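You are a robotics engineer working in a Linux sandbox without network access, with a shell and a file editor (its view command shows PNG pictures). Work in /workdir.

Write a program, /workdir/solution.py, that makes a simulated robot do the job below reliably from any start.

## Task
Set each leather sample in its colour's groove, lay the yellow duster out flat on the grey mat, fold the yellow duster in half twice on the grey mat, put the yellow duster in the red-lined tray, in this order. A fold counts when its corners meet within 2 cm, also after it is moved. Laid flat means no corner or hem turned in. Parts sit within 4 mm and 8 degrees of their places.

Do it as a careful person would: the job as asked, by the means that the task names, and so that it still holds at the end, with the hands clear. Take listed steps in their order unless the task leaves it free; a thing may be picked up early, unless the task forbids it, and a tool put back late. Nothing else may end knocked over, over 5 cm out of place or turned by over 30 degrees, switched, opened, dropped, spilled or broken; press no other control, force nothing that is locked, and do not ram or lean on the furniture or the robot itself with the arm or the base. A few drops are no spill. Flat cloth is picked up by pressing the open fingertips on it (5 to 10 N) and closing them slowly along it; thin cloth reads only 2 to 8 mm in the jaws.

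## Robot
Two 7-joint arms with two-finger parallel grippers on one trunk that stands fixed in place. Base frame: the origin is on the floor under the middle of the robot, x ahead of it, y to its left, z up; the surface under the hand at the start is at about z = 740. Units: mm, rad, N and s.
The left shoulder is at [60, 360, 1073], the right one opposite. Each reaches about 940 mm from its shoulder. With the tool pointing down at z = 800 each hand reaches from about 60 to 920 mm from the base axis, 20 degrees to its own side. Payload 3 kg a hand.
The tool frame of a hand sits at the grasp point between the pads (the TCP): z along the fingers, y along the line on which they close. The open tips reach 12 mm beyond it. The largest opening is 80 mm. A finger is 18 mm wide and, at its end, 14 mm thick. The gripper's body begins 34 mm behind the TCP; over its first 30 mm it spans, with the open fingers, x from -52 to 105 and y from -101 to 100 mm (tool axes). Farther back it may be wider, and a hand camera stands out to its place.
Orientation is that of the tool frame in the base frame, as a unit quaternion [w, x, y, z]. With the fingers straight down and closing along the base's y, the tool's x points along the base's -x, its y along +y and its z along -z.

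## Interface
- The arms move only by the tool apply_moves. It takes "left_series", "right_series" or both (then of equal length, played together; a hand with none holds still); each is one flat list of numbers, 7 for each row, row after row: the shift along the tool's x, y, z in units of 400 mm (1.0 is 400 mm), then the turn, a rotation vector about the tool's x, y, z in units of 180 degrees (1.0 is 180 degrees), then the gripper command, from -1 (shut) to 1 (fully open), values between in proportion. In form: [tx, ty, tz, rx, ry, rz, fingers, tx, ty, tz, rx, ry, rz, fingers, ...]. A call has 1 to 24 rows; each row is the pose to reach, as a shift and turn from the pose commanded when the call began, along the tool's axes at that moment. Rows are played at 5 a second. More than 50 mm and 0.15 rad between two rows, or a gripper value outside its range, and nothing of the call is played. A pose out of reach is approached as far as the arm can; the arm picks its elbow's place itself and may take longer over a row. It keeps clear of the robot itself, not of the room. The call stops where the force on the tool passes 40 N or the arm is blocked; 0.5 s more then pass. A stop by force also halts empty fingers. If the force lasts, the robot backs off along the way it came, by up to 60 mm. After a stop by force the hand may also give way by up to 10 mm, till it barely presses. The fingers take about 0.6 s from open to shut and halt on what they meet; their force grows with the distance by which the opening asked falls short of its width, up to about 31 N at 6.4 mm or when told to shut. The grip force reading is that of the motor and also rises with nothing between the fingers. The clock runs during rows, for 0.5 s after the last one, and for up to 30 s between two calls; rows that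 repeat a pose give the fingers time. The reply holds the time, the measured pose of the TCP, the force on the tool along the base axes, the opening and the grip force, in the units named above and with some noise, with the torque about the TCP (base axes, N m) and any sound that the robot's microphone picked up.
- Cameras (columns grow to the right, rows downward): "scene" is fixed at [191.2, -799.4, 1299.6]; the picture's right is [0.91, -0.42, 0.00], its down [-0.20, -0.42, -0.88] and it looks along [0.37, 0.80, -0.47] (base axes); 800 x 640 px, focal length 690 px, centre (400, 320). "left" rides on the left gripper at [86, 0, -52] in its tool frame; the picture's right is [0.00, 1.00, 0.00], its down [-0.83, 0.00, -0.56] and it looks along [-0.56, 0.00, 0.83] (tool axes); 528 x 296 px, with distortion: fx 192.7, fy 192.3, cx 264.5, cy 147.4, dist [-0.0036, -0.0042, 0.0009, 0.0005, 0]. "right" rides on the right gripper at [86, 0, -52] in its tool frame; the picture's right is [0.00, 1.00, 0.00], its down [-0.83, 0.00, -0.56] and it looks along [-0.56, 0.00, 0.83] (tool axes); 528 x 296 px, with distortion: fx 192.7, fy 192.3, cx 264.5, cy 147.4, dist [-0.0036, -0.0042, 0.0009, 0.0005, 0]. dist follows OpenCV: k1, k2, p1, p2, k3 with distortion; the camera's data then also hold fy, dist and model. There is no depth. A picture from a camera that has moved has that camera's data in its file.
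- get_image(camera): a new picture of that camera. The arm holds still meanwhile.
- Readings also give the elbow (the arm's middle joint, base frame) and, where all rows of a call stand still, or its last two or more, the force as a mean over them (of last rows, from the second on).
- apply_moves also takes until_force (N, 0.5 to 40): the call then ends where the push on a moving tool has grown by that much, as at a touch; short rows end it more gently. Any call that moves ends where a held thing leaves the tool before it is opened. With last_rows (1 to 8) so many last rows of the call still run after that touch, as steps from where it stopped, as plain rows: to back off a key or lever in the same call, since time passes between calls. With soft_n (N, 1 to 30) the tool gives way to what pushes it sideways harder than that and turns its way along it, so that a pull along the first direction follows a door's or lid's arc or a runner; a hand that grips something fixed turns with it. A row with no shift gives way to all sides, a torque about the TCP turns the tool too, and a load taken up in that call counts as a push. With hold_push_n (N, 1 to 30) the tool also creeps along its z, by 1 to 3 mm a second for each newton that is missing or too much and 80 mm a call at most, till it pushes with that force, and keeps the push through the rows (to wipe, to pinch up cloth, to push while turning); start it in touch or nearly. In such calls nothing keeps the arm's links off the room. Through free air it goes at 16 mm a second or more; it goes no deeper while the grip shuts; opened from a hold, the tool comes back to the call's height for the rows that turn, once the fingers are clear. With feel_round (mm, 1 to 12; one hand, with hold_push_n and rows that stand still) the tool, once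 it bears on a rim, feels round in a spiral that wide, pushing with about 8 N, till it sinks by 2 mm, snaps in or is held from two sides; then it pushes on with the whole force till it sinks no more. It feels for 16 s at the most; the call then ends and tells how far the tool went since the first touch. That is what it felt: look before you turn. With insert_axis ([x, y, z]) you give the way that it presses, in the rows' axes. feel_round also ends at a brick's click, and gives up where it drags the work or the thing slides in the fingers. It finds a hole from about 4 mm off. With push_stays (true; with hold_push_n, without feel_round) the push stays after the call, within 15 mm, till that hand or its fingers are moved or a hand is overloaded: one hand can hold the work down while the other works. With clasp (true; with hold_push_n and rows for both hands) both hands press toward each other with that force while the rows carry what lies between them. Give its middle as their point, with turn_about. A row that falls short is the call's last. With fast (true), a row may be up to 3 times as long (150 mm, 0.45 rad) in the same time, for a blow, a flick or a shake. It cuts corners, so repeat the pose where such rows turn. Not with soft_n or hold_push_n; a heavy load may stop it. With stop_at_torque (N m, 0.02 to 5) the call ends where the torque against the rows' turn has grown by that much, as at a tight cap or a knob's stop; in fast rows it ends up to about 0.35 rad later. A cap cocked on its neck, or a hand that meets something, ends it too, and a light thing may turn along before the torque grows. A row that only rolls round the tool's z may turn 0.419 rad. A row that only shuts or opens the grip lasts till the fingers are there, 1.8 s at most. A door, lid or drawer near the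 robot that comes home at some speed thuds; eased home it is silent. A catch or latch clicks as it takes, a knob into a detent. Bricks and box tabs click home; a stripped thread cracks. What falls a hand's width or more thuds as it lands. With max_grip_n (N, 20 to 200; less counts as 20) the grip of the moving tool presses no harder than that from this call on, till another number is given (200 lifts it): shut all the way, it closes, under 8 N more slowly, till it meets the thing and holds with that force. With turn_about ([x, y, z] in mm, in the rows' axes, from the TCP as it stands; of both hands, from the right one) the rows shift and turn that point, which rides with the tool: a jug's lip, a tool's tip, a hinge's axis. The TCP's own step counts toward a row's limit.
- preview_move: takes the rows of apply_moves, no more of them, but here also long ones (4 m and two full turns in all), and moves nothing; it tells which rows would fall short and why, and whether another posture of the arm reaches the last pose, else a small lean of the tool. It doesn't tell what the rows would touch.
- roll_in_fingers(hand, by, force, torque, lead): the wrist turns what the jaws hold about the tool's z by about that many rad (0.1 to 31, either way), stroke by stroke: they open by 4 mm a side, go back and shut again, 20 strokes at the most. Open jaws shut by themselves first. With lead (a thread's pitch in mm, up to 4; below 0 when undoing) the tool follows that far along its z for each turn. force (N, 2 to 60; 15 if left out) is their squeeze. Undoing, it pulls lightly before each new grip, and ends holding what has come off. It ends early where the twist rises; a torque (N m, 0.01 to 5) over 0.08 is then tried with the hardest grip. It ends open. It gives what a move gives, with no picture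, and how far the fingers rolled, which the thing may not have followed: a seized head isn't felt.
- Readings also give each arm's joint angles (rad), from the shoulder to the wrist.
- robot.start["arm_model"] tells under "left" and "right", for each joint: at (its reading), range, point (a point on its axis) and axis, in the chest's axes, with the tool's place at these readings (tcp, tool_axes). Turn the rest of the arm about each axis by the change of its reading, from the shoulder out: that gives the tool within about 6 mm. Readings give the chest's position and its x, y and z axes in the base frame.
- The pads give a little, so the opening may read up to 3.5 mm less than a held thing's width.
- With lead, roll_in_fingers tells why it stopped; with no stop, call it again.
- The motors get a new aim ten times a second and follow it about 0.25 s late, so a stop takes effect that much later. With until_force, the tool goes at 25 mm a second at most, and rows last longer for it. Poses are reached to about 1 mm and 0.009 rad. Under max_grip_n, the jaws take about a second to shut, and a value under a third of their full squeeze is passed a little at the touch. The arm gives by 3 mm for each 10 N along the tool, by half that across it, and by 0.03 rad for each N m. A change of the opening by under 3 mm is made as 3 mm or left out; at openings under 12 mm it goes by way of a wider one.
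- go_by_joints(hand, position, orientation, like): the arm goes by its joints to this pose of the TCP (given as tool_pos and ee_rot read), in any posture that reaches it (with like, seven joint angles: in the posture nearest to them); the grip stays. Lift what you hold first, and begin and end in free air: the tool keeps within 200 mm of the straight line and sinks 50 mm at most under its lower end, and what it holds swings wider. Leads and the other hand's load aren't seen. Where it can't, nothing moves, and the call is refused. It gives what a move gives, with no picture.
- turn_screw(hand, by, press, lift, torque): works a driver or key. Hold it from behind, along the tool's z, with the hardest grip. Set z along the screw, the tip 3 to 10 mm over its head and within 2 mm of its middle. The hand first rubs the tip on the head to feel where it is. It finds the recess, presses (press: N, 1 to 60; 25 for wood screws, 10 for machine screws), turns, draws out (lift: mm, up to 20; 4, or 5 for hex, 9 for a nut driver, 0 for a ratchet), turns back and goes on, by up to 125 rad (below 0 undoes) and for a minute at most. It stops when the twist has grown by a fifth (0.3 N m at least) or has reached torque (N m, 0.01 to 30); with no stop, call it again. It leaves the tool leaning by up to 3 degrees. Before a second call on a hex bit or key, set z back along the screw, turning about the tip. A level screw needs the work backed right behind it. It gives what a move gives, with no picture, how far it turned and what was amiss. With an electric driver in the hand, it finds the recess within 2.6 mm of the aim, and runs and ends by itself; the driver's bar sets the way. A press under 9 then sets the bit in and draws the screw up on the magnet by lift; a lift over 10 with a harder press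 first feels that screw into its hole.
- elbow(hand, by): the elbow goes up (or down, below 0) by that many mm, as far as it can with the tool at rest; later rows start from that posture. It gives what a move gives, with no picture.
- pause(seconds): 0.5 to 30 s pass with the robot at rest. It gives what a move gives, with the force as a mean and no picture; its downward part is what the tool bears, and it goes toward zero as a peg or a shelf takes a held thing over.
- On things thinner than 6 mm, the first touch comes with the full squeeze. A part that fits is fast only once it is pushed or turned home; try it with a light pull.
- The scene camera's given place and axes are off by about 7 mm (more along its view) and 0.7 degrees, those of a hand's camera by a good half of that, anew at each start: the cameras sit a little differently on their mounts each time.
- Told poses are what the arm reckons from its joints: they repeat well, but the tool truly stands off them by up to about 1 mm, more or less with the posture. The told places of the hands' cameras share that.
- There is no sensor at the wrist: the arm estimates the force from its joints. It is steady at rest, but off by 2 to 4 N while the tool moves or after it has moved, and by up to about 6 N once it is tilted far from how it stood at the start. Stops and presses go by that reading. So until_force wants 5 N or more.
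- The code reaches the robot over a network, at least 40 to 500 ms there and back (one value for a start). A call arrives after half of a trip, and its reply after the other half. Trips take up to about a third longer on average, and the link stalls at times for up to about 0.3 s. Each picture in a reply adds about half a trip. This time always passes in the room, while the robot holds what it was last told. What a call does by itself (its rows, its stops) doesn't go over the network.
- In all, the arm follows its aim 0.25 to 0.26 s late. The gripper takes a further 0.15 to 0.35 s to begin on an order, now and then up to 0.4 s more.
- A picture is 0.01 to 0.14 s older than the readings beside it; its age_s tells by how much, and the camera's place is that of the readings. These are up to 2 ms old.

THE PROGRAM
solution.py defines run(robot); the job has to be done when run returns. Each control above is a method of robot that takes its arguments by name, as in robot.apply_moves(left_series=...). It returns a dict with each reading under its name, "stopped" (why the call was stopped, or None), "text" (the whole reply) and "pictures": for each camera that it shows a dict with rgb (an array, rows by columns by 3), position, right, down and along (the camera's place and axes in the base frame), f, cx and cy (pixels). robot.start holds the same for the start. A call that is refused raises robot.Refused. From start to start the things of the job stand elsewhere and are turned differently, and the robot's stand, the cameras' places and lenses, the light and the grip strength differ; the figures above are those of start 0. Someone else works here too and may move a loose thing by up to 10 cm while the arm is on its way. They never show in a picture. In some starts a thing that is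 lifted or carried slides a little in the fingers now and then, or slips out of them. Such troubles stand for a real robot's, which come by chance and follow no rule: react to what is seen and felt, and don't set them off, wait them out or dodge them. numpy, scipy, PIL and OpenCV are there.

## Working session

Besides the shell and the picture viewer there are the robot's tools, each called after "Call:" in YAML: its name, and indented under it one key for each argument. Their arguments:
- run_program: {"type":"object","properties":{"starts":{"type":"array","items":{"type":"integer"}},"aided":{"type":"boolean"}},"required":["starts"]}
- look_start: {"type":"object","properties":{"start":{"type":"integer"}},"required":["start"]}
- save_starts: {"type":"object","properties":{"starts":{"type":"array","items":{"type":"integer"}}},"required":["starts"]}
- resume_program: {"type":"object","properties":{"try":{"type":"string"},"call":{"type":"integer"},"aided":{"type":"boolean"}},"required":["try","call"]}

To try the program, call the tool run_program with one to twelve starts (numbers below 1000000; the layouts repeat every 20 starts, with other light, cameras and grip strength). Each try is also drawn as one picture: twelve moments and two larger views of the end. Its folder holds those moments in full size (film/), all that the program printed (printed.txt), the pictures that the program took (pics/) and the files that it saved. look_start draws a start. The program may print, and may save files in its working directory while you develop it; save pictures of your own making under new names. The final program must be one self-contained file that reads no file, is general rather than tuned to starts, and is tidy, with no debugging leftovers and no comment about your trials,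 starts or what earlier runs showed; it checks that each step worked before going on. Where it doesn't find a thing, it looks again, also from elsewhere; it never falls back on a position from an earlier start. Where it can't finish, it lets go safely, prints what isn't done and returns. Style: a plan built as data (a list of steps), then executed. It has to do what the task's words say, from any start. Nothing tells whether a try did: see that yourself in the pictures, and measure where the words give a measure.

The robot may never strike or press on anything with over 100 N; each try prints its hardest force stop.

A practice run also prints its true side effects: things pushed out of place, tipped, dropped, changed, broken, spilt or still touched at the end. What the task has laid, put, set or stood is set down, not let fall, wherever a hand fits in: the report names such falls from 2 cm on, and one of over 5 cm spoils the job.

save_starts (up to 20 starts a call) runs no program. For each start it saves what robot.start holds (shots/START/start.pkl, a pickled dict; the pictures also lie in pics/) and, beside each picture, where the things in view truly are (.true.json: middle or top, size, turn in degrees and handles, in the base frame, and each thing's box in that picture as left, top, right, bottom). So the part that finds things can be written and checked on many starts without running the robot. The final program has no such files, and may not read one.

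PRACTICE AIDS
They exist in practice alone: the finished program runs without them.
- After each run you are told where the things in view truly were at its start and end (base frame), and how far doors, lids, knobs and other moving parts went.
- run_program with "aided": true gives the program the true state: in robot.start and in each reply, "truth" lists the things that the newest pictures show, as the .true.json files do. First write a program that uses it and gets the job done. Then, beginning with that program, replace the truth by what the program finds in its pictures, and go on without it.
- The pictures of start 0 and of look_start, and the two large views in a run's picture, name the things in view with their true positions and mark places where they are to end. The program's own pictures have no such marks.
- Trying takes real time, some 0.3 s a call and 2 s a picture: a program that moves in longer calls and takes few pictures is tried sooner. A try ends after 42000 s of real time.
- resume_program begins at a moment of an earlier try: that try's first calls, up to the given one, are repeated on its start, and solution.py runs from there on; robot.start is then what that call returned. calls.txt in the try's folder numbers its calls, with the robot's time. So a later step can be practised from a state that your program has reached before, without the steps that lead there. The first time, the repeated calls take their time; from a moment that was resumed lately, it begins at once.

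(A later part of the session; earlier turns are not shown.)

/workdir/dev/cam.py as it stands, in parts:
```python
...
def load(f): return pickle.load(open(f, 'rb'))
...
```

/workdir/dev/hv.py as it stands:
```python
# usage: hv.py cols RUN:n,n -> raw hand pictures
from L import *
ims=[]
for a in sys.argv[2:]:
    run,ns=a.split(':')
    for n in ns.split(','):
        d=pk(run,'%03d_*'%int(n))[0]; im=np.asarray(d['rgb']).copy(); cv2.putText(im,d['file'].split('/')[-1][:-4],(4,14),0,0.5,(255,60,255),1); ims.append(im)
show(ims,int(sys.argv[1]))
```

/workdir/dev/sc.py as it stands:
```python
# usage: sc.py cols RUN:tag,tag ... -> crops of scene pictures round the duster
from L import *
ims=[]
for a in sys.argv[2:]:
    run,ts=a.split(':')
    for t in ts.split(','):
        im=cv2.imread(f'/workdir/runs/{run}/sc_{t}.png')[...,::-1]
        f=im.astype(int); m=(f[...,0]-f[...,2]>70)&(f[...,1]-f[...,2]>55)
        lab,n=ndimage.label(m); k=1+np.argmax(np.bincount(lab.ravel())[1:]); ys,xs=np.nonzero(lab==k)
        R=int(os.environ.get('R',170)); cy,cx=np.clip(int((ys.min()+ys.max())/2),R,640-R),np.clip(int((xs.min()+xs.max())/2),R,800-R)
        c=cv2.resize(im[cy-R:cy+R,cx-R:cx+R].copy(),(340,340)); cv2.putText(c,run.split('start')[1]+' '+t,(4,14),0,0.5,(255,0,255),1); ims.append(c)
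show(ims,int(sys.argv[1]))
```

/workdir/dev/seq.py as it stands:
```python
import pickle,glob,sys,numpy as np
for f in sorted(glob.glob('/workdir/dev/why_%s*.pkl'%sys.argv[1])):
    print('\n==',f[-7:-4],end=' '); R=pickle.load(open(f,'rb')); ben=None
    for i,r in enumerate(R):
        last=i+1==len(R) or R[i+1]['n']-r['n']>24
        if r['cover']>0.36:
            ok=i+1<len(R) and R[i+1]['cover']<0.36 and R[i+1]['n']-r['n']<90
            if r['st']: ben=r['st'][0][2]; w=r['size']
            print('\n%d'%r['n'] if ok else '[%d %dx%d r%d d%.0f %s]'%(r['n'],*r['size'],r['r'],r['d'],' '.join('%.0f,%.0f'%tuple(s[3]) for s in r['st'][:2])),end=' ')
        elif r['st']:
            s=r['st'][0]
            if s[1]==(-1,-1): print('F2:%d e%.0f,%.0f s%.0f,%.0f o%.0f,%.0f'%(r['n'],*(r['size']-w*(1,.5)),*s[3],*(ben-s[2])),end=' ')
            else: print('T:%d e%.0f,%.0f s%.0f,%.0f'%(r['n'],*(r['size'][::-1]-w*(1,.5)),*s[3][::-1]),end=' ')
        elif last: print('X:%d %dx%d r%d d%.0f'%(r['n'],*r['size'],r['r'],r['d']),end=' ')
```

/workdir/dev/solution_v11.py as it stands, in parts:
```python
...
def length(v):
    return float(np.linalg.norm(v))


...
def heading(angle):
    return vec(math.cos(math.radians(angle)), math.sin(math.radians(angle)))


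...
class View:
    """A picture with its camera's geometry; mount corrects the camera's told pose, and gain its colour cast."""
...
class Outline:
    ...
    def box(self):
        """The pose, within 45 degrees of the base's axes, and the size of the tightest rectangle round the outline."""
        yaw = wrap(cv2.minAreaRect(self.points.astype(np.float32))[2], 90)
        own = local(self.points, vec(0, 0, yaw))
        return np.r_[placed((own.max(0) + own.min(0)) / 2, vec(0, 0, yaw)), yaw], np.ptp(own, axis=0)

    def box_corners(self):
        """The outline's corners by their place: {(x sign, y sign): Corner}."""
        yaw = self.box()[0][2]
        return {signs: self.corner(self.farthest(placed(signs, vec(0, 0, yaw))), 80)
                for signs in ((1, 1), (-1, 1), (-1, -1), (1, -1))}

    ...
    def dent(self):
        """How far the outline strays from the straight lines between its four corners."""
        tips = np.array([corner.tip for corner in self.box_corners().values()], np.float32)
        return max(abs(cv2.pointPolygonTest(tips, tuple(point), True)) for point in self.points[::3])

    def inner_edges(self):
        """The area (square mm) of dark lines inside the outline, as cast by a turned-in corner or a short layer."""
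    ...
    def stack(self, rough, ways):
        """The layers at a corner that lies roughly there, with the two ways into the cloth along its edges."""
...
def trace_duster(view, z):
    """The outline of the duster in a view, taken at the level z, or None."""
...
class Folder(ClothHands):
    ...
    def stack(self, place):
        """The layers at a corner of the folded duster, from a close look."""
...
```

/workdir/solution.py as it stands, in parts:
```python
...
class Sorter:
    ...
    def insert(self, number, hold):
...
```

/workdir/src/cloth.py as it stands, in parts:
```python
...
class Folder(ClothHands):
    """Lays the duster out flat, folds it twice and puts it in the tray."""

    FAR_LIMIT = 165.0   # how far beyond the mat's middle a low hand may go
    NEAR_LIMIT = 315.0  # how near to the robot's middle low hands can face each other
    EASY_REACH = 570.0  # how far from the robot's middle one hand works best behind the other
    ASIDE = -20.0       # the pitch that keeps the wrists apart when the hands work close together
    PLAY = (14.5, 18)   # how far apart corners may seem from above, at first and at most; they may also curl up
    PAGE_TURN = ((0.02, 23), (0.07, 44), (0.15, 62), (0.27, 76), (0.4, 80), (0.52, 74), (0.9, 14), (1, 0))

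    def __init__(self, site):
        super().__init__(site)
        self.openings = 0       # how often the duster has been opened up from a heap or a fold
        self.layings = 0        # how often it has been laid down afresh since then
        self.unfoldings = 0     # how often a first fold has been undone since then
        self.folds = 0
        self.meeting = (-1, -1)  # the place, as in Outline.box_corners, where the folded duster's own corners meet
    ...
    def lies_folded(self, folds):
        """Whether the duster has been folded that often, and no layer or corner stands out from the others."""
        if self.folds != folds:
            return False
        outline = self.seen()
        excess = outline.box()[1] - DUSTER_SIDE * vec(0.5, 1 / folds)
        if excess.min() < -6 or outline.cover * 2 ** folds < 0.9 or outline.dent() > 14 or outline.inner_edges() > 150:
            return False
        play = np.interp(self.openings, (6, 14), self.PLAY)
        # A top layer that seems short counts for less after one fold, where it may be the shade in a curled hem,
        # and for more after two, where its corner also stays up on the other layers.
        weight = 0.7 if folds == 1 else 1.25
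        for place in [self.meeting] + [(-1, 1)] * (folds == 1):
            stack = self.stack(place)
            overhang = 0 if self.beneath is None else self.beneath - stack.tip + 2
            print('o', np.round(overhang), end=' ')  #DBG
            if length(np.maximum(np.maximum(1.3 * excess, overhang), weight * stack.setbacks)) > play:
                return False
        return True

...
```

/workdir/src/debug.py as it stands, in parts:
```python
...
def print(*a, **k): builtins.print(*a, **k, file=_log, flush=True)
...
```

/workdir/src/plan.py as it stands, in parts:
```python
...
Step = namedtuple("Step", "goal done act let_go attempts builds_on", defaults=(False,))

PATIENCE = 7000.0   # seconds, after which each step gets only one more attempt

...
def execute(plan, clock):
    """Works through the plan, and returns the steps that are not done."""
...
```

```bash
cd /workdir; ls -a src; find . -name "final.sh" -not -path "./runs/*"; cat $(find . -name "final.sh" -not -path "./runs/*"); python3 dev/seq.py 138; echo; for r in runs/138_*; do echo "== $r $(tail -1 $r/calls.txt | cut -c1-80)"; sort $r/printed.txt | cut -c1-170 | uniq -c | sort -rn | head -12; done
```

```text
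.
..
b.sh
board.py
board_v1.bak
build.sh
cloth.py
cloth_v1.bak
cloth_v10.bak
cloth_v2.bak
cloth_v3.bak
cloth_v4.bak
cloth_v5.bak
cloth_v6.bak
cloth_v7.bak
cloth_v8.bak
cloth_v9.bak
core.py
debug.py
final.sh
plan.py
plan_v10.bak
samples.py
samples_v10.bak
samples_v9.bak
shape.py
sight.py
site.py
state.py
x1.py
x10.py
x11.py
x12.py
x13.py
x14.py
x15.py
x16.py
x17.py
x18.py
x19.py
x2.py
x20.py
x21.py
x22.py
x23.py
x24.py
x25.py
x26.py
x27.py
x28.py
x29.py
x3.py
x30.py
x31.py
x32.py
x33.py
x34.py
x35.py
x36.py
x4.py
x5.py
x6.py
x7.py
x8.py
x9.py
xr.py
./src/final.sh
#!/bin/bash
cd /workdir/src; cat core.py sight.py board.py site.py samples.py shape.py cloth.py plan.py | grep -v '#DBG$' > ../solution.py; python3 -m py_compile ../solution.py && echo built final

== 112 
335 F2:412 e3,2 s6,6 o-2,5 X:446 152x163 r290 d7 
716 F2:762 e4,5 s0,18 o-1,3 
960 F2:1006 e7,4 s0,6 o0,13 
1111 F2:1182 e1,11 s0,6 o0,23 [1329 157x312 r33 d12 0,17] 
1414 X:1479 156x169 r628 d16 
1951 F2:1995 e0,0 s0,15 o2,0 
2236 X:2297 151x157 r402 d8 
2567 F2:2611 e5,3 s0,0 o-1,8 T:2643 e4,3 s6,6 
== 113 
358 F2:408 e5,-0 s0,10 o-3,9 X:442 144x143 r289 d6 
598 X:647 161x152 r146 d18 [891 139x282 r0 d24 ] 
1024 X:1072 143x143 r95 d5 
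1379 X:1456 147x142 r230 d7 
2043 X:2091 144x138 r204 d3 [2285 139x284 r2 d8 0,12 8,0] [2317 137x283 r40 d7 0,20 0,0] [2356 139x283 r127 d10 0,20 0,34] 
2508 F2:2555 e4,1 s0,0 o-4,8 T:2589 e4,4 s6,8 
== 114 
389 X:455 164x165 r482 d23 
809 X:871 152x155 r680 d4 
1006 F2:1073 e10,1 s0,0 o8,1 
1237 F2:1298 e2,-1 s20,8 o2,6 
1440 F2:1487 e3,1 s0,9 o-3,5 X:1518 156x159 r348 d6 
1662 F2:1708 e10,1 s0,9 o6,3 
2242 F2:2287 e6,1 s14,16 o3,4 
2477 F2:2534 e6,8 s0,16 o6,12 
2667 F2:2711 e2,23 s0,28 o-3,50 [2987 153x307 r0 d25 ] 
3086 F2:3132 e1,1 s0,18 o-0,5 
3299 X:3359 164x155 r38 d19 
== 115 
315 F2:372 e2,4 s0,8 o-1,6 T:406 e2,5 s0,12 
558 F2:624 e2,-2 s16,43 o-1,1 
811 X:872 160x165 r192 d34 
1057 X:1131 171x195 r1493 d28 
1308 X:1355 153x150 r181 d3 
1456 X:1501 155x153 r206 d7 [1678 145x310 r0 d7 0,0] 
1762 X:1809 156x157 r16 d18 
1954 F2:2016 e-0,9 s0,14 o-5,12 
2160 F2:2207 e-0,-1 s0,13 o1,3 X:2238 157x151 r325 d6 
2343 F2:2405 e2,7 s0,0 o-1,25 
2554 F2:2598 e4,1 s18,0 o-1,11 
2745 F2:2807 e-1,8 s6,0 o1,8 T:2839 e5,5 s10,11 
== 116 [412 166x304 r41 d5 29,0] [734 161x314 r75 d10 0,14] 
837 F2:894 e4,2 s10,18 o2,1 
1001 F2:1062 e6,4 s0,0 o-3,11 [1285 153x313 r0 d20 ] 
1473 X:1520 158x160 r320 d7 
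1662 F2:1717 e2,10 s0,0 o7,17 
1889 F2:1953 e7,2 s17,0 o8,4 
2056 F2:2110 e1,1 s0,10 o-0,2 T:2142 e0,-2 s0,6 
== 117 
427 F2:473 e4,-3 s0,14 o5,1 
582 F2:628 e4,2 s0,0 o-0,6 T:661 e0,4 s0,0 
== 118 
322 F2:382 e4,1 s0,10 o3,2 T:414 e3,3 s0,21 
567 X:662 174x153 r148 d17 
797 F2:863 e7,2 s0,18 o2,3 [983 162x312 r54 d10 0,10] 
1067 F2:1114 e2,4 s0,7 o-1,9 T:1145 e4,4 s0,12 
1361 F2:1408 e5,-0 s0,0 o-1,6 T:1439 e5,1 s0,0 
== 119 
370 F2:417 e14,4 s0,8 o12,-3 
550 F2:599 e4,-1 s4,0 o-1,1 T:631 e8,2 s8,6 
== 120 
375 F2:422 e10,-1 s0,0 o8,-1 
708 F2:755 e6,2 s0,6 o2,12 
861 X:926 162x164 r125 d23 
1085 X:1142 157x147 r1512 d23 
1284 F2:1333 e3,5 s0,13 o2,9 
1504 F2:1550 e6,-2 s0,0 o-1,0 T:1582 e6,1 s7,6 
== 121 [331 148x308 r149 d9 24,0] 
418 F2:476 e4,2 s0,12 o2,8 
607 F2:656 e7,6 s0,0 o3,19 
762 F2:808 e3,3 s0,8 o1,5 T:840 e2,3 s0,12 
1111 F2:1157 e6,2 s0,0 o-1,17 
1336 F2:1381 e13,3 s0,0 o10,10 
1509 F2:1557 e4,-1 s14,0 o-0,3 
1686 F2:1741 e5,2 s0,8 o7,1 T:1773 e4,1 s0,9 
== 122 
334 F2:382 e3,-0 s6,10 o4,2 
516 F2:563 e8,5 s12,0 o5,14 
707 F2:753 e6,2 s0,0 o0,11 
892 F2:937 e9,-0 s0,0 o4,7 
1278 F2:1344 e6,1 s0,0 o5,7 T:1376 e4,-0 s0,8 
== 123 
370 F2:419 e3,8 s0,8 o5,14 
789 F2:835 e6,4 s11,12 o0,12 [921 159x301 r330 d7 ] [1030 158x309 r149 d17 ] [1131 146x297 r63 d16 ] 
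1298 F2:1343 e3,2 s0,17 o3,3 
1560 F2:1605 e1,-6 s0,12 o1,0 X:1637 157x151 r298 d7 [1784 145x302 r187 d19 ] [1883 143x297 r280 d16 ] [1979 143x295 r358 d19 ] 
2100 X:2155 155x164 r54 d17 
2294 F2:2343 e11,5 s0,0 o15,21 
2493 X:2556 179x160 r219 d42 
2957 X:3021 168x149 r163 d8 [3123 159x305 r200 d10 ] 
3204 X:3250 153x159 r117 d6 
3359 X:3424 164x156 r192 d16 
== runs/138_start112 2570 5720.2 s apply_moves
      4 Could not lay the duster out flat on the mat yet: no second corner has come free
      3 Could not lay the duster out flat on the mat yet: the fingers did not catch the cloth
      1 The job is done.
== runs/138_start113 2507 5372.5 s apply_moves
      2 Could not lay the duster out flat on the mat yet: no second corner has come free
      1 The job is done.
      1 Could not lay the duster out flat on the mat yet: the fingers did not catch the cloth
      1 Could not lay the duster out flat on the mat yet: no corner has come free
      1 Could not fold it in half again yet: the tray or the board is in the fingers' way
      1 Could not fold it in half again yet: stopped in row 3 (right hand): the force on the tool passed its limit at 60 N (the readings are from after the stop) (hand on the oth
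      1 Could not fold it in half again yet: stopped in row 2 (left hand): the force on the tool passed its limit at 62 N (the readings are from after the stop); the commanded po
== runs/138_start114 3266 7222.3 s apply_moves
      1 Not done: slide the board back to its place
      1 Not done: see that the samples still sit in their grooves
      1 Not done: put the duster in the red-lined tray
      1 Not done: fold it in half again
      1 Could not lay the duster out flat on the mat yet: stopped in row 3 (right hand): the held thing left the tool; the commanded pose is now the measured one
      1 Could not lay the duster out flat on the mat yet: stopped in row 22 (left hand): the held thing left the tool; the commanded pose is now the measured one
      1 Could not lay the duster out flat on the mat yet: no corner has come free
== runs/138_start115 2752 7079.9 s apply_moves
      3 Could not lay the duster out flat on the mat yet: the fingers did not catch the cloth
      1 Not done: slide the board back to its place
      1 Not done: see that the samples still sit in their grooves
      1 Not done: put the duster in the red-lined tray
      1 Could not lay the duster out flat on the mat yet: no second corner has come free
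      1 Could not lay the duster out flat on the mat yet: no corner has come free
== runs/138_start116 2067 4539.4 s apply_moves
      1 The job is done.
      1 Could not lay the duster out flat on the mat yet: stopped in row 8 (right hand): the held thing left the tool; the commanded pose is now the measured one
== runs/138_start117 619 1280.4 s apply_moves
      1 The job is done.
      1 Could not set leather sample 4 of 7 in its groove yet: the fingers did not close on the sample
== runs/138_start118 1370 2815.6 s apply_moves
      2 Could not lay the duster out flat on the mat yet: no second corner has come free
      1 The job is done.
== runs/138_start119 579 1159.1 s apply_moves
      1 The job is done.
== runs/138_start120 1510 3297.9 s apply_moves
      2 Could not lay the duster out flat on the mat yet: no second corner has come free
      1 The job is done.
      1 Could not fold it in half again yet: an arm can't follow the way
== runs/138_start121 1699 3637.7 s apply_moves
      1 The job is done.
      1 Could not lay the duster out flat on the mat yet: no second corner has come free
== runs/138_start122 1306 3124.8 s apply_moves
      2 Could not lay the duster out flat on the mat yet: no corner has come free
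      1 The job is done.
      1 Could not lay the duster out flat on the mat yet: stopped in row 13 (right hand): the held thing left the tool; the commanded pose is now the measured one
      1 Could not lay the duster out flat on the mat yet: no second corner has come free
== runs/138_start123 3329 7242.4 s apply_moves
      1 Not done: slide the board back to its place
      1 Not done: see that the samples still sit in their grooves
      1 Not done: put the duster in the red-lined tray
      1 Not done: fold it in half again
      1 Could not lay the duster out flat on the mat yet: no second corner has come free
```

```bash
cd /workdir; ls runs/138_start112 | head; sed -n 1,5p runs/138_start112/calls.txt; grep -n -i "force\|stop" runs/138_start1{12,13,21,23}/calls.txt | grep -vi "as much as" | cut -c1-220 | head -40; cat dev/hs.sh; cat dev/gap.py
```

```text
calls.txt
film
film.png
pics
printed.txt
solution.py
1 2.9 s apply_moves
2 4.1 s apply_moves
3 6.3 s apply_moves
4 6.5 s get_image
5 8.6 s apply_moves
#!/bin/bash
# usage: hs.sh RUN n,n,n tag,tag,tag
set -e; rm -f /workdir/v/t.png
cd /workdir/dev; python3 hv.py ${C:-3} $1:$2; cp ../v/t.png ../v/t1.png; R=${R:-130} python3 sc.py 4 $1:$3; python3 -c "
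import cv2,numpy as np
a=cv2.imread('../v/t1.png');b=cv2.imread('../v/t.png');w=max(a.shape[1],b.shape[1]);cv2.imwrite('../v/t.png',np.vstack([cv2.copyMakeBorder(i,0,0,0,w-i.shape[1],0) for i in (a,b)]))"
import numpy as np, itertools, sys, re
for line in sys.stdin:
    if not line.strip(): continue
    n=[float(x) for x in re.findall(r'-?\d+\.?\d*',line)]
    s,c=int(n[0]),np.array(n[1:13]).reshape(4,3)
    d=[np.linalg.norm(a-b) for a,b in itertools.combinations(c,2)]
    h=[np.linalg.norm((a-b)[:2]) for a,b in itertools.combinations(c,2)]
    print(s,'3d %.1f'%max(d),'h %.1f'%max(h),'z %.0f'%np.ptp(c[:,2]), np.round(d,0))
```

```bash
cd /workdir; cat src/shape.py; cat src/site.py
```

```text
# ---------------------------------------------------------------- seeing: duster and tray

DUSTER_SIDE = 298.0
TRAY_HALF_SIZE, TRAY_WALL, TRAY_FLOOR = 100.0, 6.0, 4.0

Stack = namedtuple("Stack", "tip setbacks")     # the outermost corner of layers; how far the top one ends short of it


class Corner(namedtuple("Corner", "tip hems runs blunt")):
    """A corner of an outline: the ways of its two edges, how far each runs straight, and how much its tip lacks."""

    @property
    def angle(self):
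        return math.degrees(math.acos(np.clip(self.hems[0] @ self.hems[1], -1, 1)))

    @property
    def flaw(self):
        """How much, roughly in mm, it differs from a square corner that lies flat."""
        return self.blunt + max(abs(self.angle - 90) - 5, 0) / 2

    def edge_toward(self, point):
        """Which of the two edges leads toward the point."""
        return int(np.argmax(np.array(self.hems) @ (point[:2] - self.tip)))

    def inward(self, edge):
        """The direction from that edge into the cloth."""
        return leftward(self.hems[edge]) * (1 if edge == 0 else -1)


class Hem(namedtuple("Hem", "ends along outward")):
    """A side of the sheet: the corner for each hand, the way from the right one to the left one, and the way out."""

    @property
    def middle(self):
        return (self.ends["left"].tip + self.ends["right"].tip) / 2

    @property
    def flaw(self):
        """How much, roughly in mm, it differs from a whole hem that lies flat."""
        left, right = self.ends["left"], self.ends["right"]
        return left.flaw + right.flaw + max(DUSTER_SIDE - 6 - length(left.tip - right.tip), 0) / 1.5

    def turn(self, sign):
        """The turn of the left (sign 1) or right (-1) hand at which it faces the other along the hem."""
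        return wrap(bearing(self.along) - 90) - sign * 90, 0, 0


class Outline:
    """The duster's silhouette from above, as points 2 mm apart, counter-clockwise."""

    SPACING = 2.0

    def __init__(self, border, whole, view, z):
        walked = np.r_[0, np.cumsum(np.linalg.norm(np.diff(border, axis=0, append=border[:1]), axis=1))]
        steps = np.arange(0, walked[-1], self.SPACING)
        self.points = np.stack([np.interp(steps, walked[:-1], border[:, i]) for i in (0, 1)], -1)
        self.whole, self.view, self.z = whole, view, z
        moments = cv2.moments(self.points.astype(np.float32))
        self.middle = vec(moments["m10"], moments["m01"]) / moments["m00"]
        self.cover = moments["m00"] / DUSTER_SIDE ** 2

    def farthest(self, direction):
        return self.points[np.argmax(self.points @ direction[:2])]

    def nearest(self, point):
        return self.points[np.argmin(np.linalg.norm(self.points - point[:2], axis=1))]

    def corner(self, near, reach=60.0):
        """The corner at the outline's point nearest to near, from lines along the next reach mm on both sides."""
        index = np.argmin(np.linalg.norm(self.points - near[:2], axis=1))
        lines, runs = [], []
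        for sense in (1, -1):
            ahead = np.roll(self.points, -index, axis=0)[::sense][:len(self.points) // 2]
            part = ahead[min(5, len(ahead) - 3):round(reach / self.SPACING)]
            way = np.linalg.svd(part - part.mean(0))[2][0]
            lines.append((part.mean(0), way * np.sign(way @ (part[-1] - part[0]))))
            runs.append(self.straight_run(ahead[3:]))
        (first, first_way), (second, second_way) = lines
        tip = self.points[index]
        if abs(first_way @ second_way) < 0.8:
            tip = first + first_way * ((second - first) @ leftward(second_way)) / (first_way @ leftward(second_way))
        return Corner(tip, (first_way, second_way), runs, np.linalg.norm(self.points - tip, axis=1).min())

    @staticmethod
    def straight_run(points):
        """How far the points follow a nearly straight line from the first."""
        run = 0.0
        for count in range(6, len(points), 3):
            chord = points[count] - points[0]
            if np.abs((points[:count] - points[0]) @ leftward(unit(chord))).max() > 3 + length(chord) / 25:
                break
            run = length(chord)
        return run

    def box(self):
        """The pose, within 45 degrees of the base's axes, and the size of the tightest rectangle round the outline."""
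        yaw = wrap(cv2.minAreaRect(self.points.astype(np.float32))[2], 90)
        own = local(self.points, vec(0, 0, yaw))
        return np.r_[placed((own.max(0) + own.min(0)) / 2, vec(0, 0, yaw)), yaw], np.ptp(own, axis=0)

    def box_corners(self):
        """The outline's corners by their place: {(x sign, y sign): Corner}."""
        yaw = self.box()[0][2]
        return {signs: self.corner(self.farthest(placed(signs, vec(0, 0, yaw))), 80)
                for signs in ((1, 1), (-1, 1), (-1, -1), (1, -1))}

    def hems(self):
        """The outline's sides by their place; at the left and right ones, that side's hand has the far corner."""
        corners, hems = self.box_corners(), {}
        for place, left, right in (("far", (1, 1), (1, -1)), ("near", (-1, 1), (-1, -1)),
                                   ("left", (1, 1), (-1, 1)), ("right", (-1, -1), (1, -1))):
            way = corners[left].tip - corners[right].tip
            along = way / max(length(way), 1e-6)
            hems[place] = Hem({"left": corners[left], "right": corners[right]}, along,
                              leftward(along) * (-1 if place == "far" else 1))
        return hems

    def skew(self):
        """How far the far hem lies to the left of where it would in a rectangle."""
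        far, near = (self.hems()[place] for place in ("far", "near"))
        return (far.middle - near.middle) @ unit(far.along + near.along)

    def dent(self):
        """How far the outline strays from the straight lines between its four corners."""
        tips = np.array([corner.tip for corner in self.box_corners().values()], np.float32)
        return max(abs(cv2.pointPolygonTest(tips, tuple(point), True)) for point in self.points[::3])

    def inner_edges(self):
        """The area (square mm) of dark lines inside the outline, as cast by a turned-in corner or a short layer."""
        plan = Plan(self.view, self.middle, 400, self.z, 1.0)
        light = np.log(plan.rgb.mean(-1) + 8)
        xx, xy, yy = (ndimage.gaussian_filter(light, 1.8, order=order) for order in ((2, 0), (1, 1), (0, 2)))
        hollow = (xx + yy) / 2 + np.hypot((xx - yy) / 2, xy)
        cells = np.round(self.points - plan.origin)[:, ::-1].astype(np.int32)
        depth = ndimage.distance_transform_edt(cv2.fillPoly(np.zeros(light.shape, np.uint8), [cells], 1))
        return int(np.sum((hollow > 0.0062) & (depth > 14)))

    def stack(self, rough, ways):
        """The layers at a corner that lies roughly there, with the two ways into the cloth along its edges."""
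        near = self.points[np.linalg.norm(self.points - self.nearest(rough), axis=1) < 50]
        tip, steps, setbacks = (near @ ways.T).min(0) @ ways, np.arange(-6, 45, 0.5), []
        for inward, along in (ways, ways[::-1]):
            grid = at(tip, self.z) + steps[:, None, None] * at(along, 0) + steps[:, None] * at(inward, 0)
            rgb = self.view.colours(self.view.project(grid))
            # The top layer's edge is where the shadow on the layers beneath it ends.
            rise = ndimage.gaussian_filter(np.log(rgb[..., :2].mean(-1) + 8), (3, 2), order=(0, 1))
            edges = (rise > 0.009) & (rise == ndimage.maximum_filter1d(rise, 9))
            edges &= ndimage.distance_transform_edt(is_yellow(rgb)) > 10
            setbacks.append(np.median((edges * steps).max(1)[(steps > 8) & (steps < 34)]))
        return Stack(tip, np.array(setbacks))


def is_yellow(rgb):
    _, red, yellow = np.moveaxis(tones(rgb), -1, 0)
    return (red > -0.15) & (yellow - 1.5 * np.maximum(red, 0.1) > 0.36)


def hanging_length(view, top):
    """How far the duster hangs down from the point, as seen from the side."""
    drops, sideways = np.arange(150, 400, 2), at(leftward(unit((top - view.eye)[:2])), 0)
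    pixels = view.project(top + np.arange(-80, 81, 2)[:, None] * sideways - drops[:, None, None] * vec(0, 0, 1))
    return drops[(view.shows(pixels) & is_yellow(view.colours(pixels))).sum(1) > 1].max(initial=200)


def trace_duster(view, z):
    """The outline of the duster in a view, taken at the level z, or None."""
    plan = Plan(view, view.eye, 1200, z, 1.5)
    yellow = plan.seen & is_yellow(plan.rgb)
    labels, count = ndimage.label(ndimage.binary_opening(yellow, iterations=2))
    sizes = np.bincount(labels.ravel())[1:] * plan.scale ** 2
    if count == 0 or sizes.max() < 3000:
        return None
    cloth = ndimage.binary_fill_holes(labels == 1 + np.argmax(sizes))
    cloth = ndimage.binary_dilation(cloth, iterations=4, mask=yellow)
    # On the dark mat the true edge lies where the colour is half way, which is farther in.
    shine = plan.rgb[..., :2].mean(-1) - plan.rgb[..., 2]
    cloth &= (shine > 0.5 * ndimage.maximum_filter(shine, 7)) | ndimage.binary_erosion(cloth, iterations=3)
    border = max(cv2.findContours(cloth.astype(np.uint8), cv2.RETR_EXTERNAL, cv2.CHAIN_APPROX_NONE)[0], key=len)
    border = ndimage.gaussian_filter1d(plan.point(border[:, 0, ::-1]), 1.0, axis=0, mode="wrap")
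    return Outline(border, plan.seen[ndimage.binary_dilation(cloth, iterations=3)].all(), view, z)


def spot_left_edge(view, corner, inset, z):
    """The point of the cloth's left edge that lies inset short of its far corner, which had the pose corner before."""
    plan = Plan(view, corner, 180, z, 1.0)
    cloth = local(plan.xy[ndimage.binary_erosion(plan.seen & is_yellow(plan.rgb), iterations=2)], corner)
    cloth = cloth[cloth.max(1) < 20]
    if not len(cloth) or cloth.sum(1).max() < -75:
        raise Hitch("the duster's corner is not where it lay")
    x = cloth[np.argmax(cloth.sum(1)), 0] + 1 - inset
    y = cloth[np.abs(cloth[:, 0] - x) < 10, 1].max(initial=-12)
    return placed(vec(max(x, -3 * inset), y), corner)


def spot_tray(view, table):
    """The pose of the tray with the red lining, or None."""
    plan = Plan(view, view.eye, 1200, table + TRAY_FLOOR, 2.5)
    light, red, yellow = np.moveaxis(tones(plan.rgb), -1, 0)
    lining = plan.seen & (red > 0.38) & (yellow < red - 0.05) & (light < view.white() - 0.7)

    def shape(points):
        distance = square_distance(points, TRAY_HALF_SIZE - TRAY_WALL)
        return share((distance < 0) & (distance > -20)) - share((distance > 0) & (distance < 12))

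    pose, score = plan.peak(*plan.match(lining, shape, 160, range(-45, 45, 2)))
    spot_tray.info = score  #DBG
    return pose if score > 0.4 else None


# ---------------------------------------------------------------- the workplace

class Site:
    """The arms, and what is known of the table that they work on."""

    SURVEY_SPOTS = ((540, 0), (620, 150), (620, -150), (420, 150), (420, -150))

    def __init__(self, robot):
        self.arms = Arms(robot)
        self.table = USUAL_TABLE
        self.mat = None
        self.leaflet = None
        self.board = None
        self.tray = None
        self.contact = {}       # each hand's TCP height when its fingertips touch the mat
        self.calibrated = False

    def point(self, x, y, z=None):
        """A point given in the mat's frame, with its height over the table."""
        return at(placed(vec(x, y), self.mat), self.table + (MAT_THICKNESS if z is None else z))

    def extent(self, pose, half_size):
        """The least and the greatest y, in the mat's frame, of a rectangular thing."""
        ys = local(placed(np.array([(1, 1), (1, -1), (-1, 1), (-1, -1)]) * half_size, pose), self.mat)[:, 1]
        return ys.min(), ys.max()

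    def raised(self, side, height=130):
        """The hand's place, but at least that high over the table."""
        here = self.arms.pos(side)
        return at(here, max(here[2], self.table + height))

    def rest(self, side):
        """The pose in which a hand waits, out on its own side."""
        y = (450 if side == "left" else -450) + (0 if self.mat is None else self.mat[1] / 2)
        return To(vec(400, y, self.table + 260), (0, 0, 0))

    def stand_back(self, sides=SIDES):
        """Raises both hands, and takes the given ones to their rest."""
        self.arms.move({side: [To(self.raised(side))] for side in SIDES})
        for side in SIDES:
            self.arms.untwist(side, self.rest(side))
        self.arms.move({side: [self.rest(side)] for side in sides})

    def has_bearings(self):
        return self.calibrated

    def get_bearings(self):
        """Finds the mat, feels its height with each hand, and calibrates each hand's camera on its edges."""
        arms, poses = self.arms, []
        for side, other, sign in (("left", "right", -1), ("right", "left", 1)):
            self.stand_back([other])
            arms.go(side, To(self.raised(side, 300), grip=44))
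            if self.mat is None:
                self.mat = self.search_mat(side)
            views = []
            for x, y, distance, yaw, pitch in ((0, 0, 450, 0, 23), (0, 0, 340, 90, 23), (70, 0, 300, 165, 23),
                                               (90, 20, 210, 90, 0), (110, 0, 210, 0, 0)):
                arms.go(side, vantage(self.point(x, sign * y), distance, sign * yaw, pitch))
                views.append(arms.look(side))
            arms.gain[side] = grey_gain(views[0], self.mat, self.point(0, 0)[2])
            self.feel_mat(side)
            views = [View(view.picture, np.zeros(6), arms.gain[side]) for view in views]
            try:
                pose, arms.mount[side] = calibrate(views, self.mat, self.contact[side] - TIP)
            except Hitch:
                self.mat = None
                raise
            poses.append(pose)
            self.mat = np.mean(poses, axis=0)
            print(side, "[]", self.contact[side], end=" ")  #DBG
        self.table = np.mean(list(self.contact.values())) - TIP - MAT_THICKNESS
        self.calibrated = True

    def search_mat(self, side):
        for spot in self.SURVEY_SPOTS:
            self.arms.go(side, vantage(at(spot, self.table), 470, 0))
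            pose = spot_mat(self.arms.look(side), self.table + MAT_THICKNESS)
            if pose is not None:
                return pose
        raise Hitch("the grey mat is not found")

    def feel_mat(self, side):
        spot, level = self.point(0, 40), self.table + MAT_THICKNESS + TIP
        self.arms.go(side, To(at(spot, level + 40), (0, 0, 0)), To(at(spot, level + 12)))
        self.contact[side] = self.arms.touch(side, spot, (0, 0, 0), level - 12, level + 6)[2]
        self.arms.go(side, To(at(spot, level + 100)))

    def clearance(self, pos, turn):
        """How far the hand's body stays in front of the leaflet at this pose."""
        if self.leaflet is None:
            return math.inf
        body = [(x, sign * y, -34) for x, y in ((-52, 25), (-30, 101), (30, 101), (108, 25)) for sign in (-1, 1)]
        points = pos + np.array(body) @ attitude(turn).T
        own = local(points, self.leaflet)
        gaps = LEAFLET_SLOPE * (points[:, 2] - self.table) - own[:, 0]
        return gaps.min() if np.abs(own[:, 1]).min() < LEAFLET_HALF_WIDTH + 20 else math.inf

    def clear_of_leaflet(self, pos):
        """The position, moved away from the leaflet as far as an upright hand needs to turn freely."""
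        if self.leaflet is None:
            return pos
        lack = local(pos, self.leaflet)[0] + 128 - LEAFLET_SLOPE * (pos[2] + 34 - self.table)
        return pos - max(lack, 0) * at(heading(self.leaflet[2]), 0)

    def travel(self, side, pose, height):
        """Takes a hand to the pose, rising to that height over the table first, and keeps it off the leaflet."""
        raised = self.raised(side, height)
        over = at(pose.pos, max(pose.pos[2], self.table + height))
        aloft = bool(pose.pos[2] > self.table + 130)
        with suppress(*[Short] * aloft):
            self.arms.go(side, To(raised), To(self.clear_of_leaflet(raised)),
                         pose._replace(pos=self.clear_of_leaflet(over)), To(over), pose)
        if aloft:
            self.arms.untwist(side, pose)
```

```bash
cd /workdir; cat > dev/last.py <<'EOF'
# the program's own measure of the last looks of each try, with the table's height taken from the camera's place
import sys,glob,json,os
import numpy as np, cv2, importlib.util
sp=importlib.util.spec_from_file_location('S','/workdir/dev/solution_v11.py'); S=importlib.util.module_from_spec(sp); sp.loader.exec_module(S)
def view(f):
    d=json.load(open(f[:-4]+'.json')); d['rgb']=cv2.imread(f)[...,::-1].copy()
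    return S.View(d,np.zeros(6),np.ones(3))
import pickle
for run in sorted(glob.glob('/workdir/runs/'+sys.argv[1])):
    R=pickle.load(open('/workdir/dev/why_%s.pkl'%os.path.basename(run),'rb'))
    R=[r for r in R if r['cover']<0.36 and r['st'] and r['st'][0][1]!=(-1,-1)]
    if not R: continue
    r=R[-1]; f=lambda n: glob.glob(run+'/pics/%03d_left.png'%n)[0]
    v,c=view(f(r['n'])),view(f(r['st'][0][0])); table=c.eye[2]-150
    o=S.trace_duster(v,table+4); place=r['st'][0][1]
    tip,yaw=o.box_corners()[place].tip,o.box()[0][2]; ways=-np.array(place)[:,None]*[S.heading(yaw),S.heading(yaw+90)]
    st=S.trace_duster(c,table+7).stack(tip,ways); ex=o.box()[1]-149
    print(run[-3:],r['n'],r['st'][0][0],'table %.0f %.0f'%(table,v.eye[2]-260),'excess',ex.round(1),'setbacks',st.setbacks,'measure %.1f'%S.length(np.maximum(1.3*ex,1.25*st.setbacks)),'r',o.inner_edges(),'d %.0f'%o.dent())
EOF
python3 dev/last.py '137_*'; python3 dev/last.py '138_*'; python3 dev/gap.py < dev/c137.txt
```

```text
100 595 597 table 739 738 excess [1.9 0.9] setbacks [6. 0.] measure 7.6 r 0 d 3
101 412 414 table 741 740 excess [5.6 5.6] setbacks [0.  7.5] measure 11.9 r 0 d 3
102 1231 1233 table 740 739 excess [5.5 2.5] setbacks [6. 6.] measure 10.6 r 0 d 4
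103 1913 1915 table 739 739 excess [5.7 1.4] setbacks [7. 0.] measure 8.9 r 0 d 2
112 2643 2645 table 739 739 excess [4.9 4.7] setbacks [6.  5.5] measure 10.2 r 0 d 6
113 2589 2591 table 732 733 excess [0.3 1. ] setbacks [10.   7.5] measure 15.6 r 0 d 4
115 2839 2841 table 740 740 excess [7.  7.9] setbacks [11.   9.5] measure 18.2 r 0 d 5
116 2142 2144 table 739 739 excess [2.5 4. ] setbacks [6.5 0. ] measure 9.6 r 0 d 8
117 661 663 table 740 738 excess [7.4 5.3] setbacks [0. 0.] measure 11.8 r 0 d 3
118 1439 1441 table 740 740 excess [5.6 9.1] setbacks [0. 0.] measure 13.9 r 0 d 4
119 631 633 table 740 740 excess [5.2 9. ] setbacks [6. 8.] measure 13.9 r 0 d 4
120 1582 1584 table 739 739 excess [2.8 3.1] setbacks [6. 7.] measure 11.5 r 0 d 4
121 1773 1775 table 740 740 excess [4.1 5.6] setbacks [9. 0.] measure 13.4 r 5 d 4
122 1376 1378 table 739 739 excess [-0.   3.1] setbacks [8. 0.] measure 10.8 r 0 d 8
Traceback (most recent call last):
  File "/workdir/dev/last.py", line 10, in <module>
    R=pickle.load(open('/workdir/dev/why_%s.pkl'%os.path.basename(run),'rb'))
                  ~~~~^^^^^^^^^^^^^^^^^^^^^^^^^^^^^^^^^^^^^^^^^^^^^^^^^^^^^^
FileNotFoundError: [Errno 2] No such file or directory: '/workdir/dev/why_137_start104.pkl'
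Traceback (most recent call last):
  File "/workdir/dev/gap.py", line 5, in <module>
    s,c=int(n[0]),np.array(n[1:13]).reshape(4,3)
                  ~~~~~~~~~~~~~~~~~~~~~~~~~^^^^^
ValueError: cannot reshape array of size 10 into shape (4,3)
```

```bash
cd /workdir; python3 - <<'EOF'
import glob,os,collections,itertools
by=collections.defaultdict(list)
for r in glob.glob('runs/*_start*'):
    f=r+'/calls.txt'
    if os.path.exists(f): by[r.split('start')[-1]].append((int(os.path.basename(r).split('_')[0]),[l.split() for l in open(f)]))
for s,L in sorted(by.items(),key=lambda k:int(k[0])):
    L.sort()
    for (a,A),(b,B) in zip(L,L[1:]):
        n=min(len(A),len(B))
        if n<150 or b<95: continue
        t=next((i for i in range(n) if A[i][1]!=B[i][1]),n); k=next((i for i in range(n) if A[i][3]!=B[i][3]),n)
        print('start',s,'runs',a,b,'calls',len(A),len(B),'same times to',t,'same calls to',k)
EOF
```

```text
start 6 runs 93 95 calls 170 184 same times to 133 same calls to 133
start 8 runs 98 99 calls 168 325 same times to 0 same calls to 2
start 13 runs 62 99 calls 195 260 same times to 0 same calls to 2
start 16 runs 99 100 calls 238 219 same times to 178 same calls to 178
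start 16 runs 100 101 calls 219 185 same times to 181 same calls to 185
start 16 runs 101 102 calls 185 257 same times to 185 same calls to 185
start 16 runs 102 103 calls 257 258 same times to 186 same calls to 245
start 16 runs 103 104 calls 258 280 same times to 185 same calls to 194
start 16 runs 104 106 calls 280 341 same times to 181 same calls to 184
start 16 runs 106 107 calls 341 187 same times to 181 same calls to 184
start 16 runs 107 108 calls 187 238 same times to 181 same calls to 187
start 16 runs 108 109 calls 238 266 same times to 183 same calls to 238
start 16 runs 109 110 calls 266 290 same times to 186 same calls to 232
start 17 runs 63 99 calls 153 197 same times to 0 same calls to 2
start 41 runs 111 112 calls 679 678 same times to 0 same calls to 84
start 41 runs 112 113 calls 678 244 same times to 188 same calls to 188
start 41 runs 113 114 calls 244 246 same times to 196 same calls to 241
start 41 runs 114 115 calls 246 219 same times to 192 same calls to 193
start 41 runs 115 116 calls 219 521 same times to 2 same calls to 84
start 41 runs 116 120 calls 521 237 same times to 2 same calls to 84
start 41 runs 120 121 calls 237 232 same times to 193 same calls to 204
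start 44 runs 111 116 calls 729 626 same times to 2 same calls to 68
start 46 runs 111 112 calls 807 609 same times to 2 same calls to 98
start 46 runs 112 116 calls 609 502 same times to 2 same calls to 66
start 48 runs 111 112 calls 789 730 same times to 0 same calls to 93
start 48 runs 112 116 calls 730 548 same times to 0 same calls to 96
start 51 runs 119 128 calls 660 343 same times to 8 same calls to 131
start 52 runs 111 112 calls 851 739 same times to 2 same calls to 93
start 52 runs 112 116 calls 739 548 same times to 2 same calls to 102
start 54 runs 119 122 calls 700 281 same times to 244 same calls to 244
start 54 runs 122 123 calls 281 278 same times to 248 same calls to 260
start 54 runs 123 124 calls 278 281 same times to 247 same calls to 260
start 57 runs 119 128 calls 634 279 same times to 5 same calls to 77
start 66 runs 127 128 calls 2252 308 same times to 2 same calls to 38
start 67 runs 127 128 calls 310 210 same times to 0 same calls to 42
start 67 runs 128 129 calls 210 175 same times to 2 same calls to 42
start 69 runs 127 128 calls 335 176 same times to 6 same calls to 57
start 78 runs 131 132 calls 316 291 same times to 2 same calls to 128
start 91 runs 133 134 calls 1801 573 same times to 562 same calls to 562
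start 91 runs 134 135 calls 573 578 same times to 562 same calls to 562
```

```bash
cd /workdir/src; cp cloth.py cloth_v11.bak; cp plan.py plan_v11.bak; python3 - <<'EOF'
def sub(f,a,b):
    s=open(f).read(); assert s.count(a)==1,(f,a,s.count(a)); open(f,'w').write(s.replace(a,b))
sub('cloth.py',"    PLAY = (14.5, 18)   # how far apart corners may seem from above, at first and at most; they may also curl up\n",
               "    PLAY = 14.5         # how far apart corners may seem from above, given that they may also curl up\n")
sub('cloth.py',"        play = np.interp(self.openings, (6, 14), self.PLAY)\n","")
sub('cloth.py',"weight * stack.setbacks)) > play:","weight * stack.setbacks)) > self.PLAY:")
sub('plan.py',"PATIENCE = 7000.0   #","PATIENCE = 16000.0  #")
EOF
./final.sh; cd ..; diff dev/solution_v11.py solution.py; grep -c DBG solution.py; awk 'length>120' solution.py | wc -l; grep -n "open(\|pickle\|truth\|imwrite\|np.load" solution.py
cat > dev/offline.py <<'EOF'
import sys,glob,json,os,pickle,types
import numpy as np, cv2
sys.path.insert(0,'/workdir'); import solution as S
def view(f):
    d=json.load(open(f[:-4]+'.json')); d['rgb']=cv2.imread(f)[...,::-1].copy()
    return S.View(d,np.zeros(6),np.ones(3))
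for run in sorted(glob.glob('/workdir/runs/138_*')):
    R=pickle.load(open('/workdir/dev/why_%s.pkl'%os.path.basename(run),'rb'))
    R=[r for r in R if r['cover']<0.36 and r['st'] and r['st'][0][1]!=(-1,-1)]
    if not R: continue
    r=R[-1]; v,c=(view(run+'/pics/%03d_left.png'%n) for n in (r['n'],r['st'][0][0])); table=c.eye[2]-150
    F=S.Folder(types.SimpleNamespace(arms=None,table=table))
    F.folds,F.meeting,F.outline,F.openings=2,r['st'][0][1],S.trace_duster(v,table+4),20
    F.look_down=lambda *a,**k:c
    print(run[-3:],'fold accepted:',F.lies_folded(2))
# the executor with a fold that never holds: it must end soon after the time limit
now=[0.0]; state=[0]
def act(to,cost):
    def f(): now[0]+=cost; state[0]=to
    return f
plan=[S.Step('flat',lambda:state[0]==1,act(1,450),lambda:0,160),S.Step('fold',lambda:state[0]==2,act(2,70),lambda:0,60,True),
      S.Step('again',lambda:state[0]==3,act(0,130),lambda:0,28,True),S.Step('tray',lambda:state[0]==4,act(4,70),lambda:0,15,True)]
print([s.goal for s in S.execute(plan,lambda:now[0])],now[0])
EOF
python3 dev/offline.py; cp solution.py dev/solution_v12.py
```

```text
built final
1729c1729
<     PLAY = (14.5, 18)   # how far apart corners may seem from above, at first and at most; they may also curl up
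---
>     PLAY = 14.5         # how far apart corners may seem from above, given that they may also curl up
1970d1969
<         play = np.interp(self.openings, (6, 14), self.PLAY)
1977c1976
<             if length(np.maximum(np.maximum(1.3 * excess, overhang), weight * stack.setbacks)) > play:
---
>             if length(np.maximum(np.maximum(1.3 * excess, overhang), weight * stack.setbacks)) > self.PLAY:
2100c2099
< PATIENCE = 7000.0   # seconds, after which each step gets only one more attempt
---
> PATIENCE = 16000.0  # seconds, after which each step gets only one more attempt
0
0
112 fold accepted: True
113 fold accepted: False
115 fold accepted: False
116 fold accepted: True
117 fold accepted: True
118 fold accepted: True
119 fold accepted: True
120 fold accepted: True
121 fold accepted: True
122 fold accepted: True
['again', 'tray'] 16250.0
```

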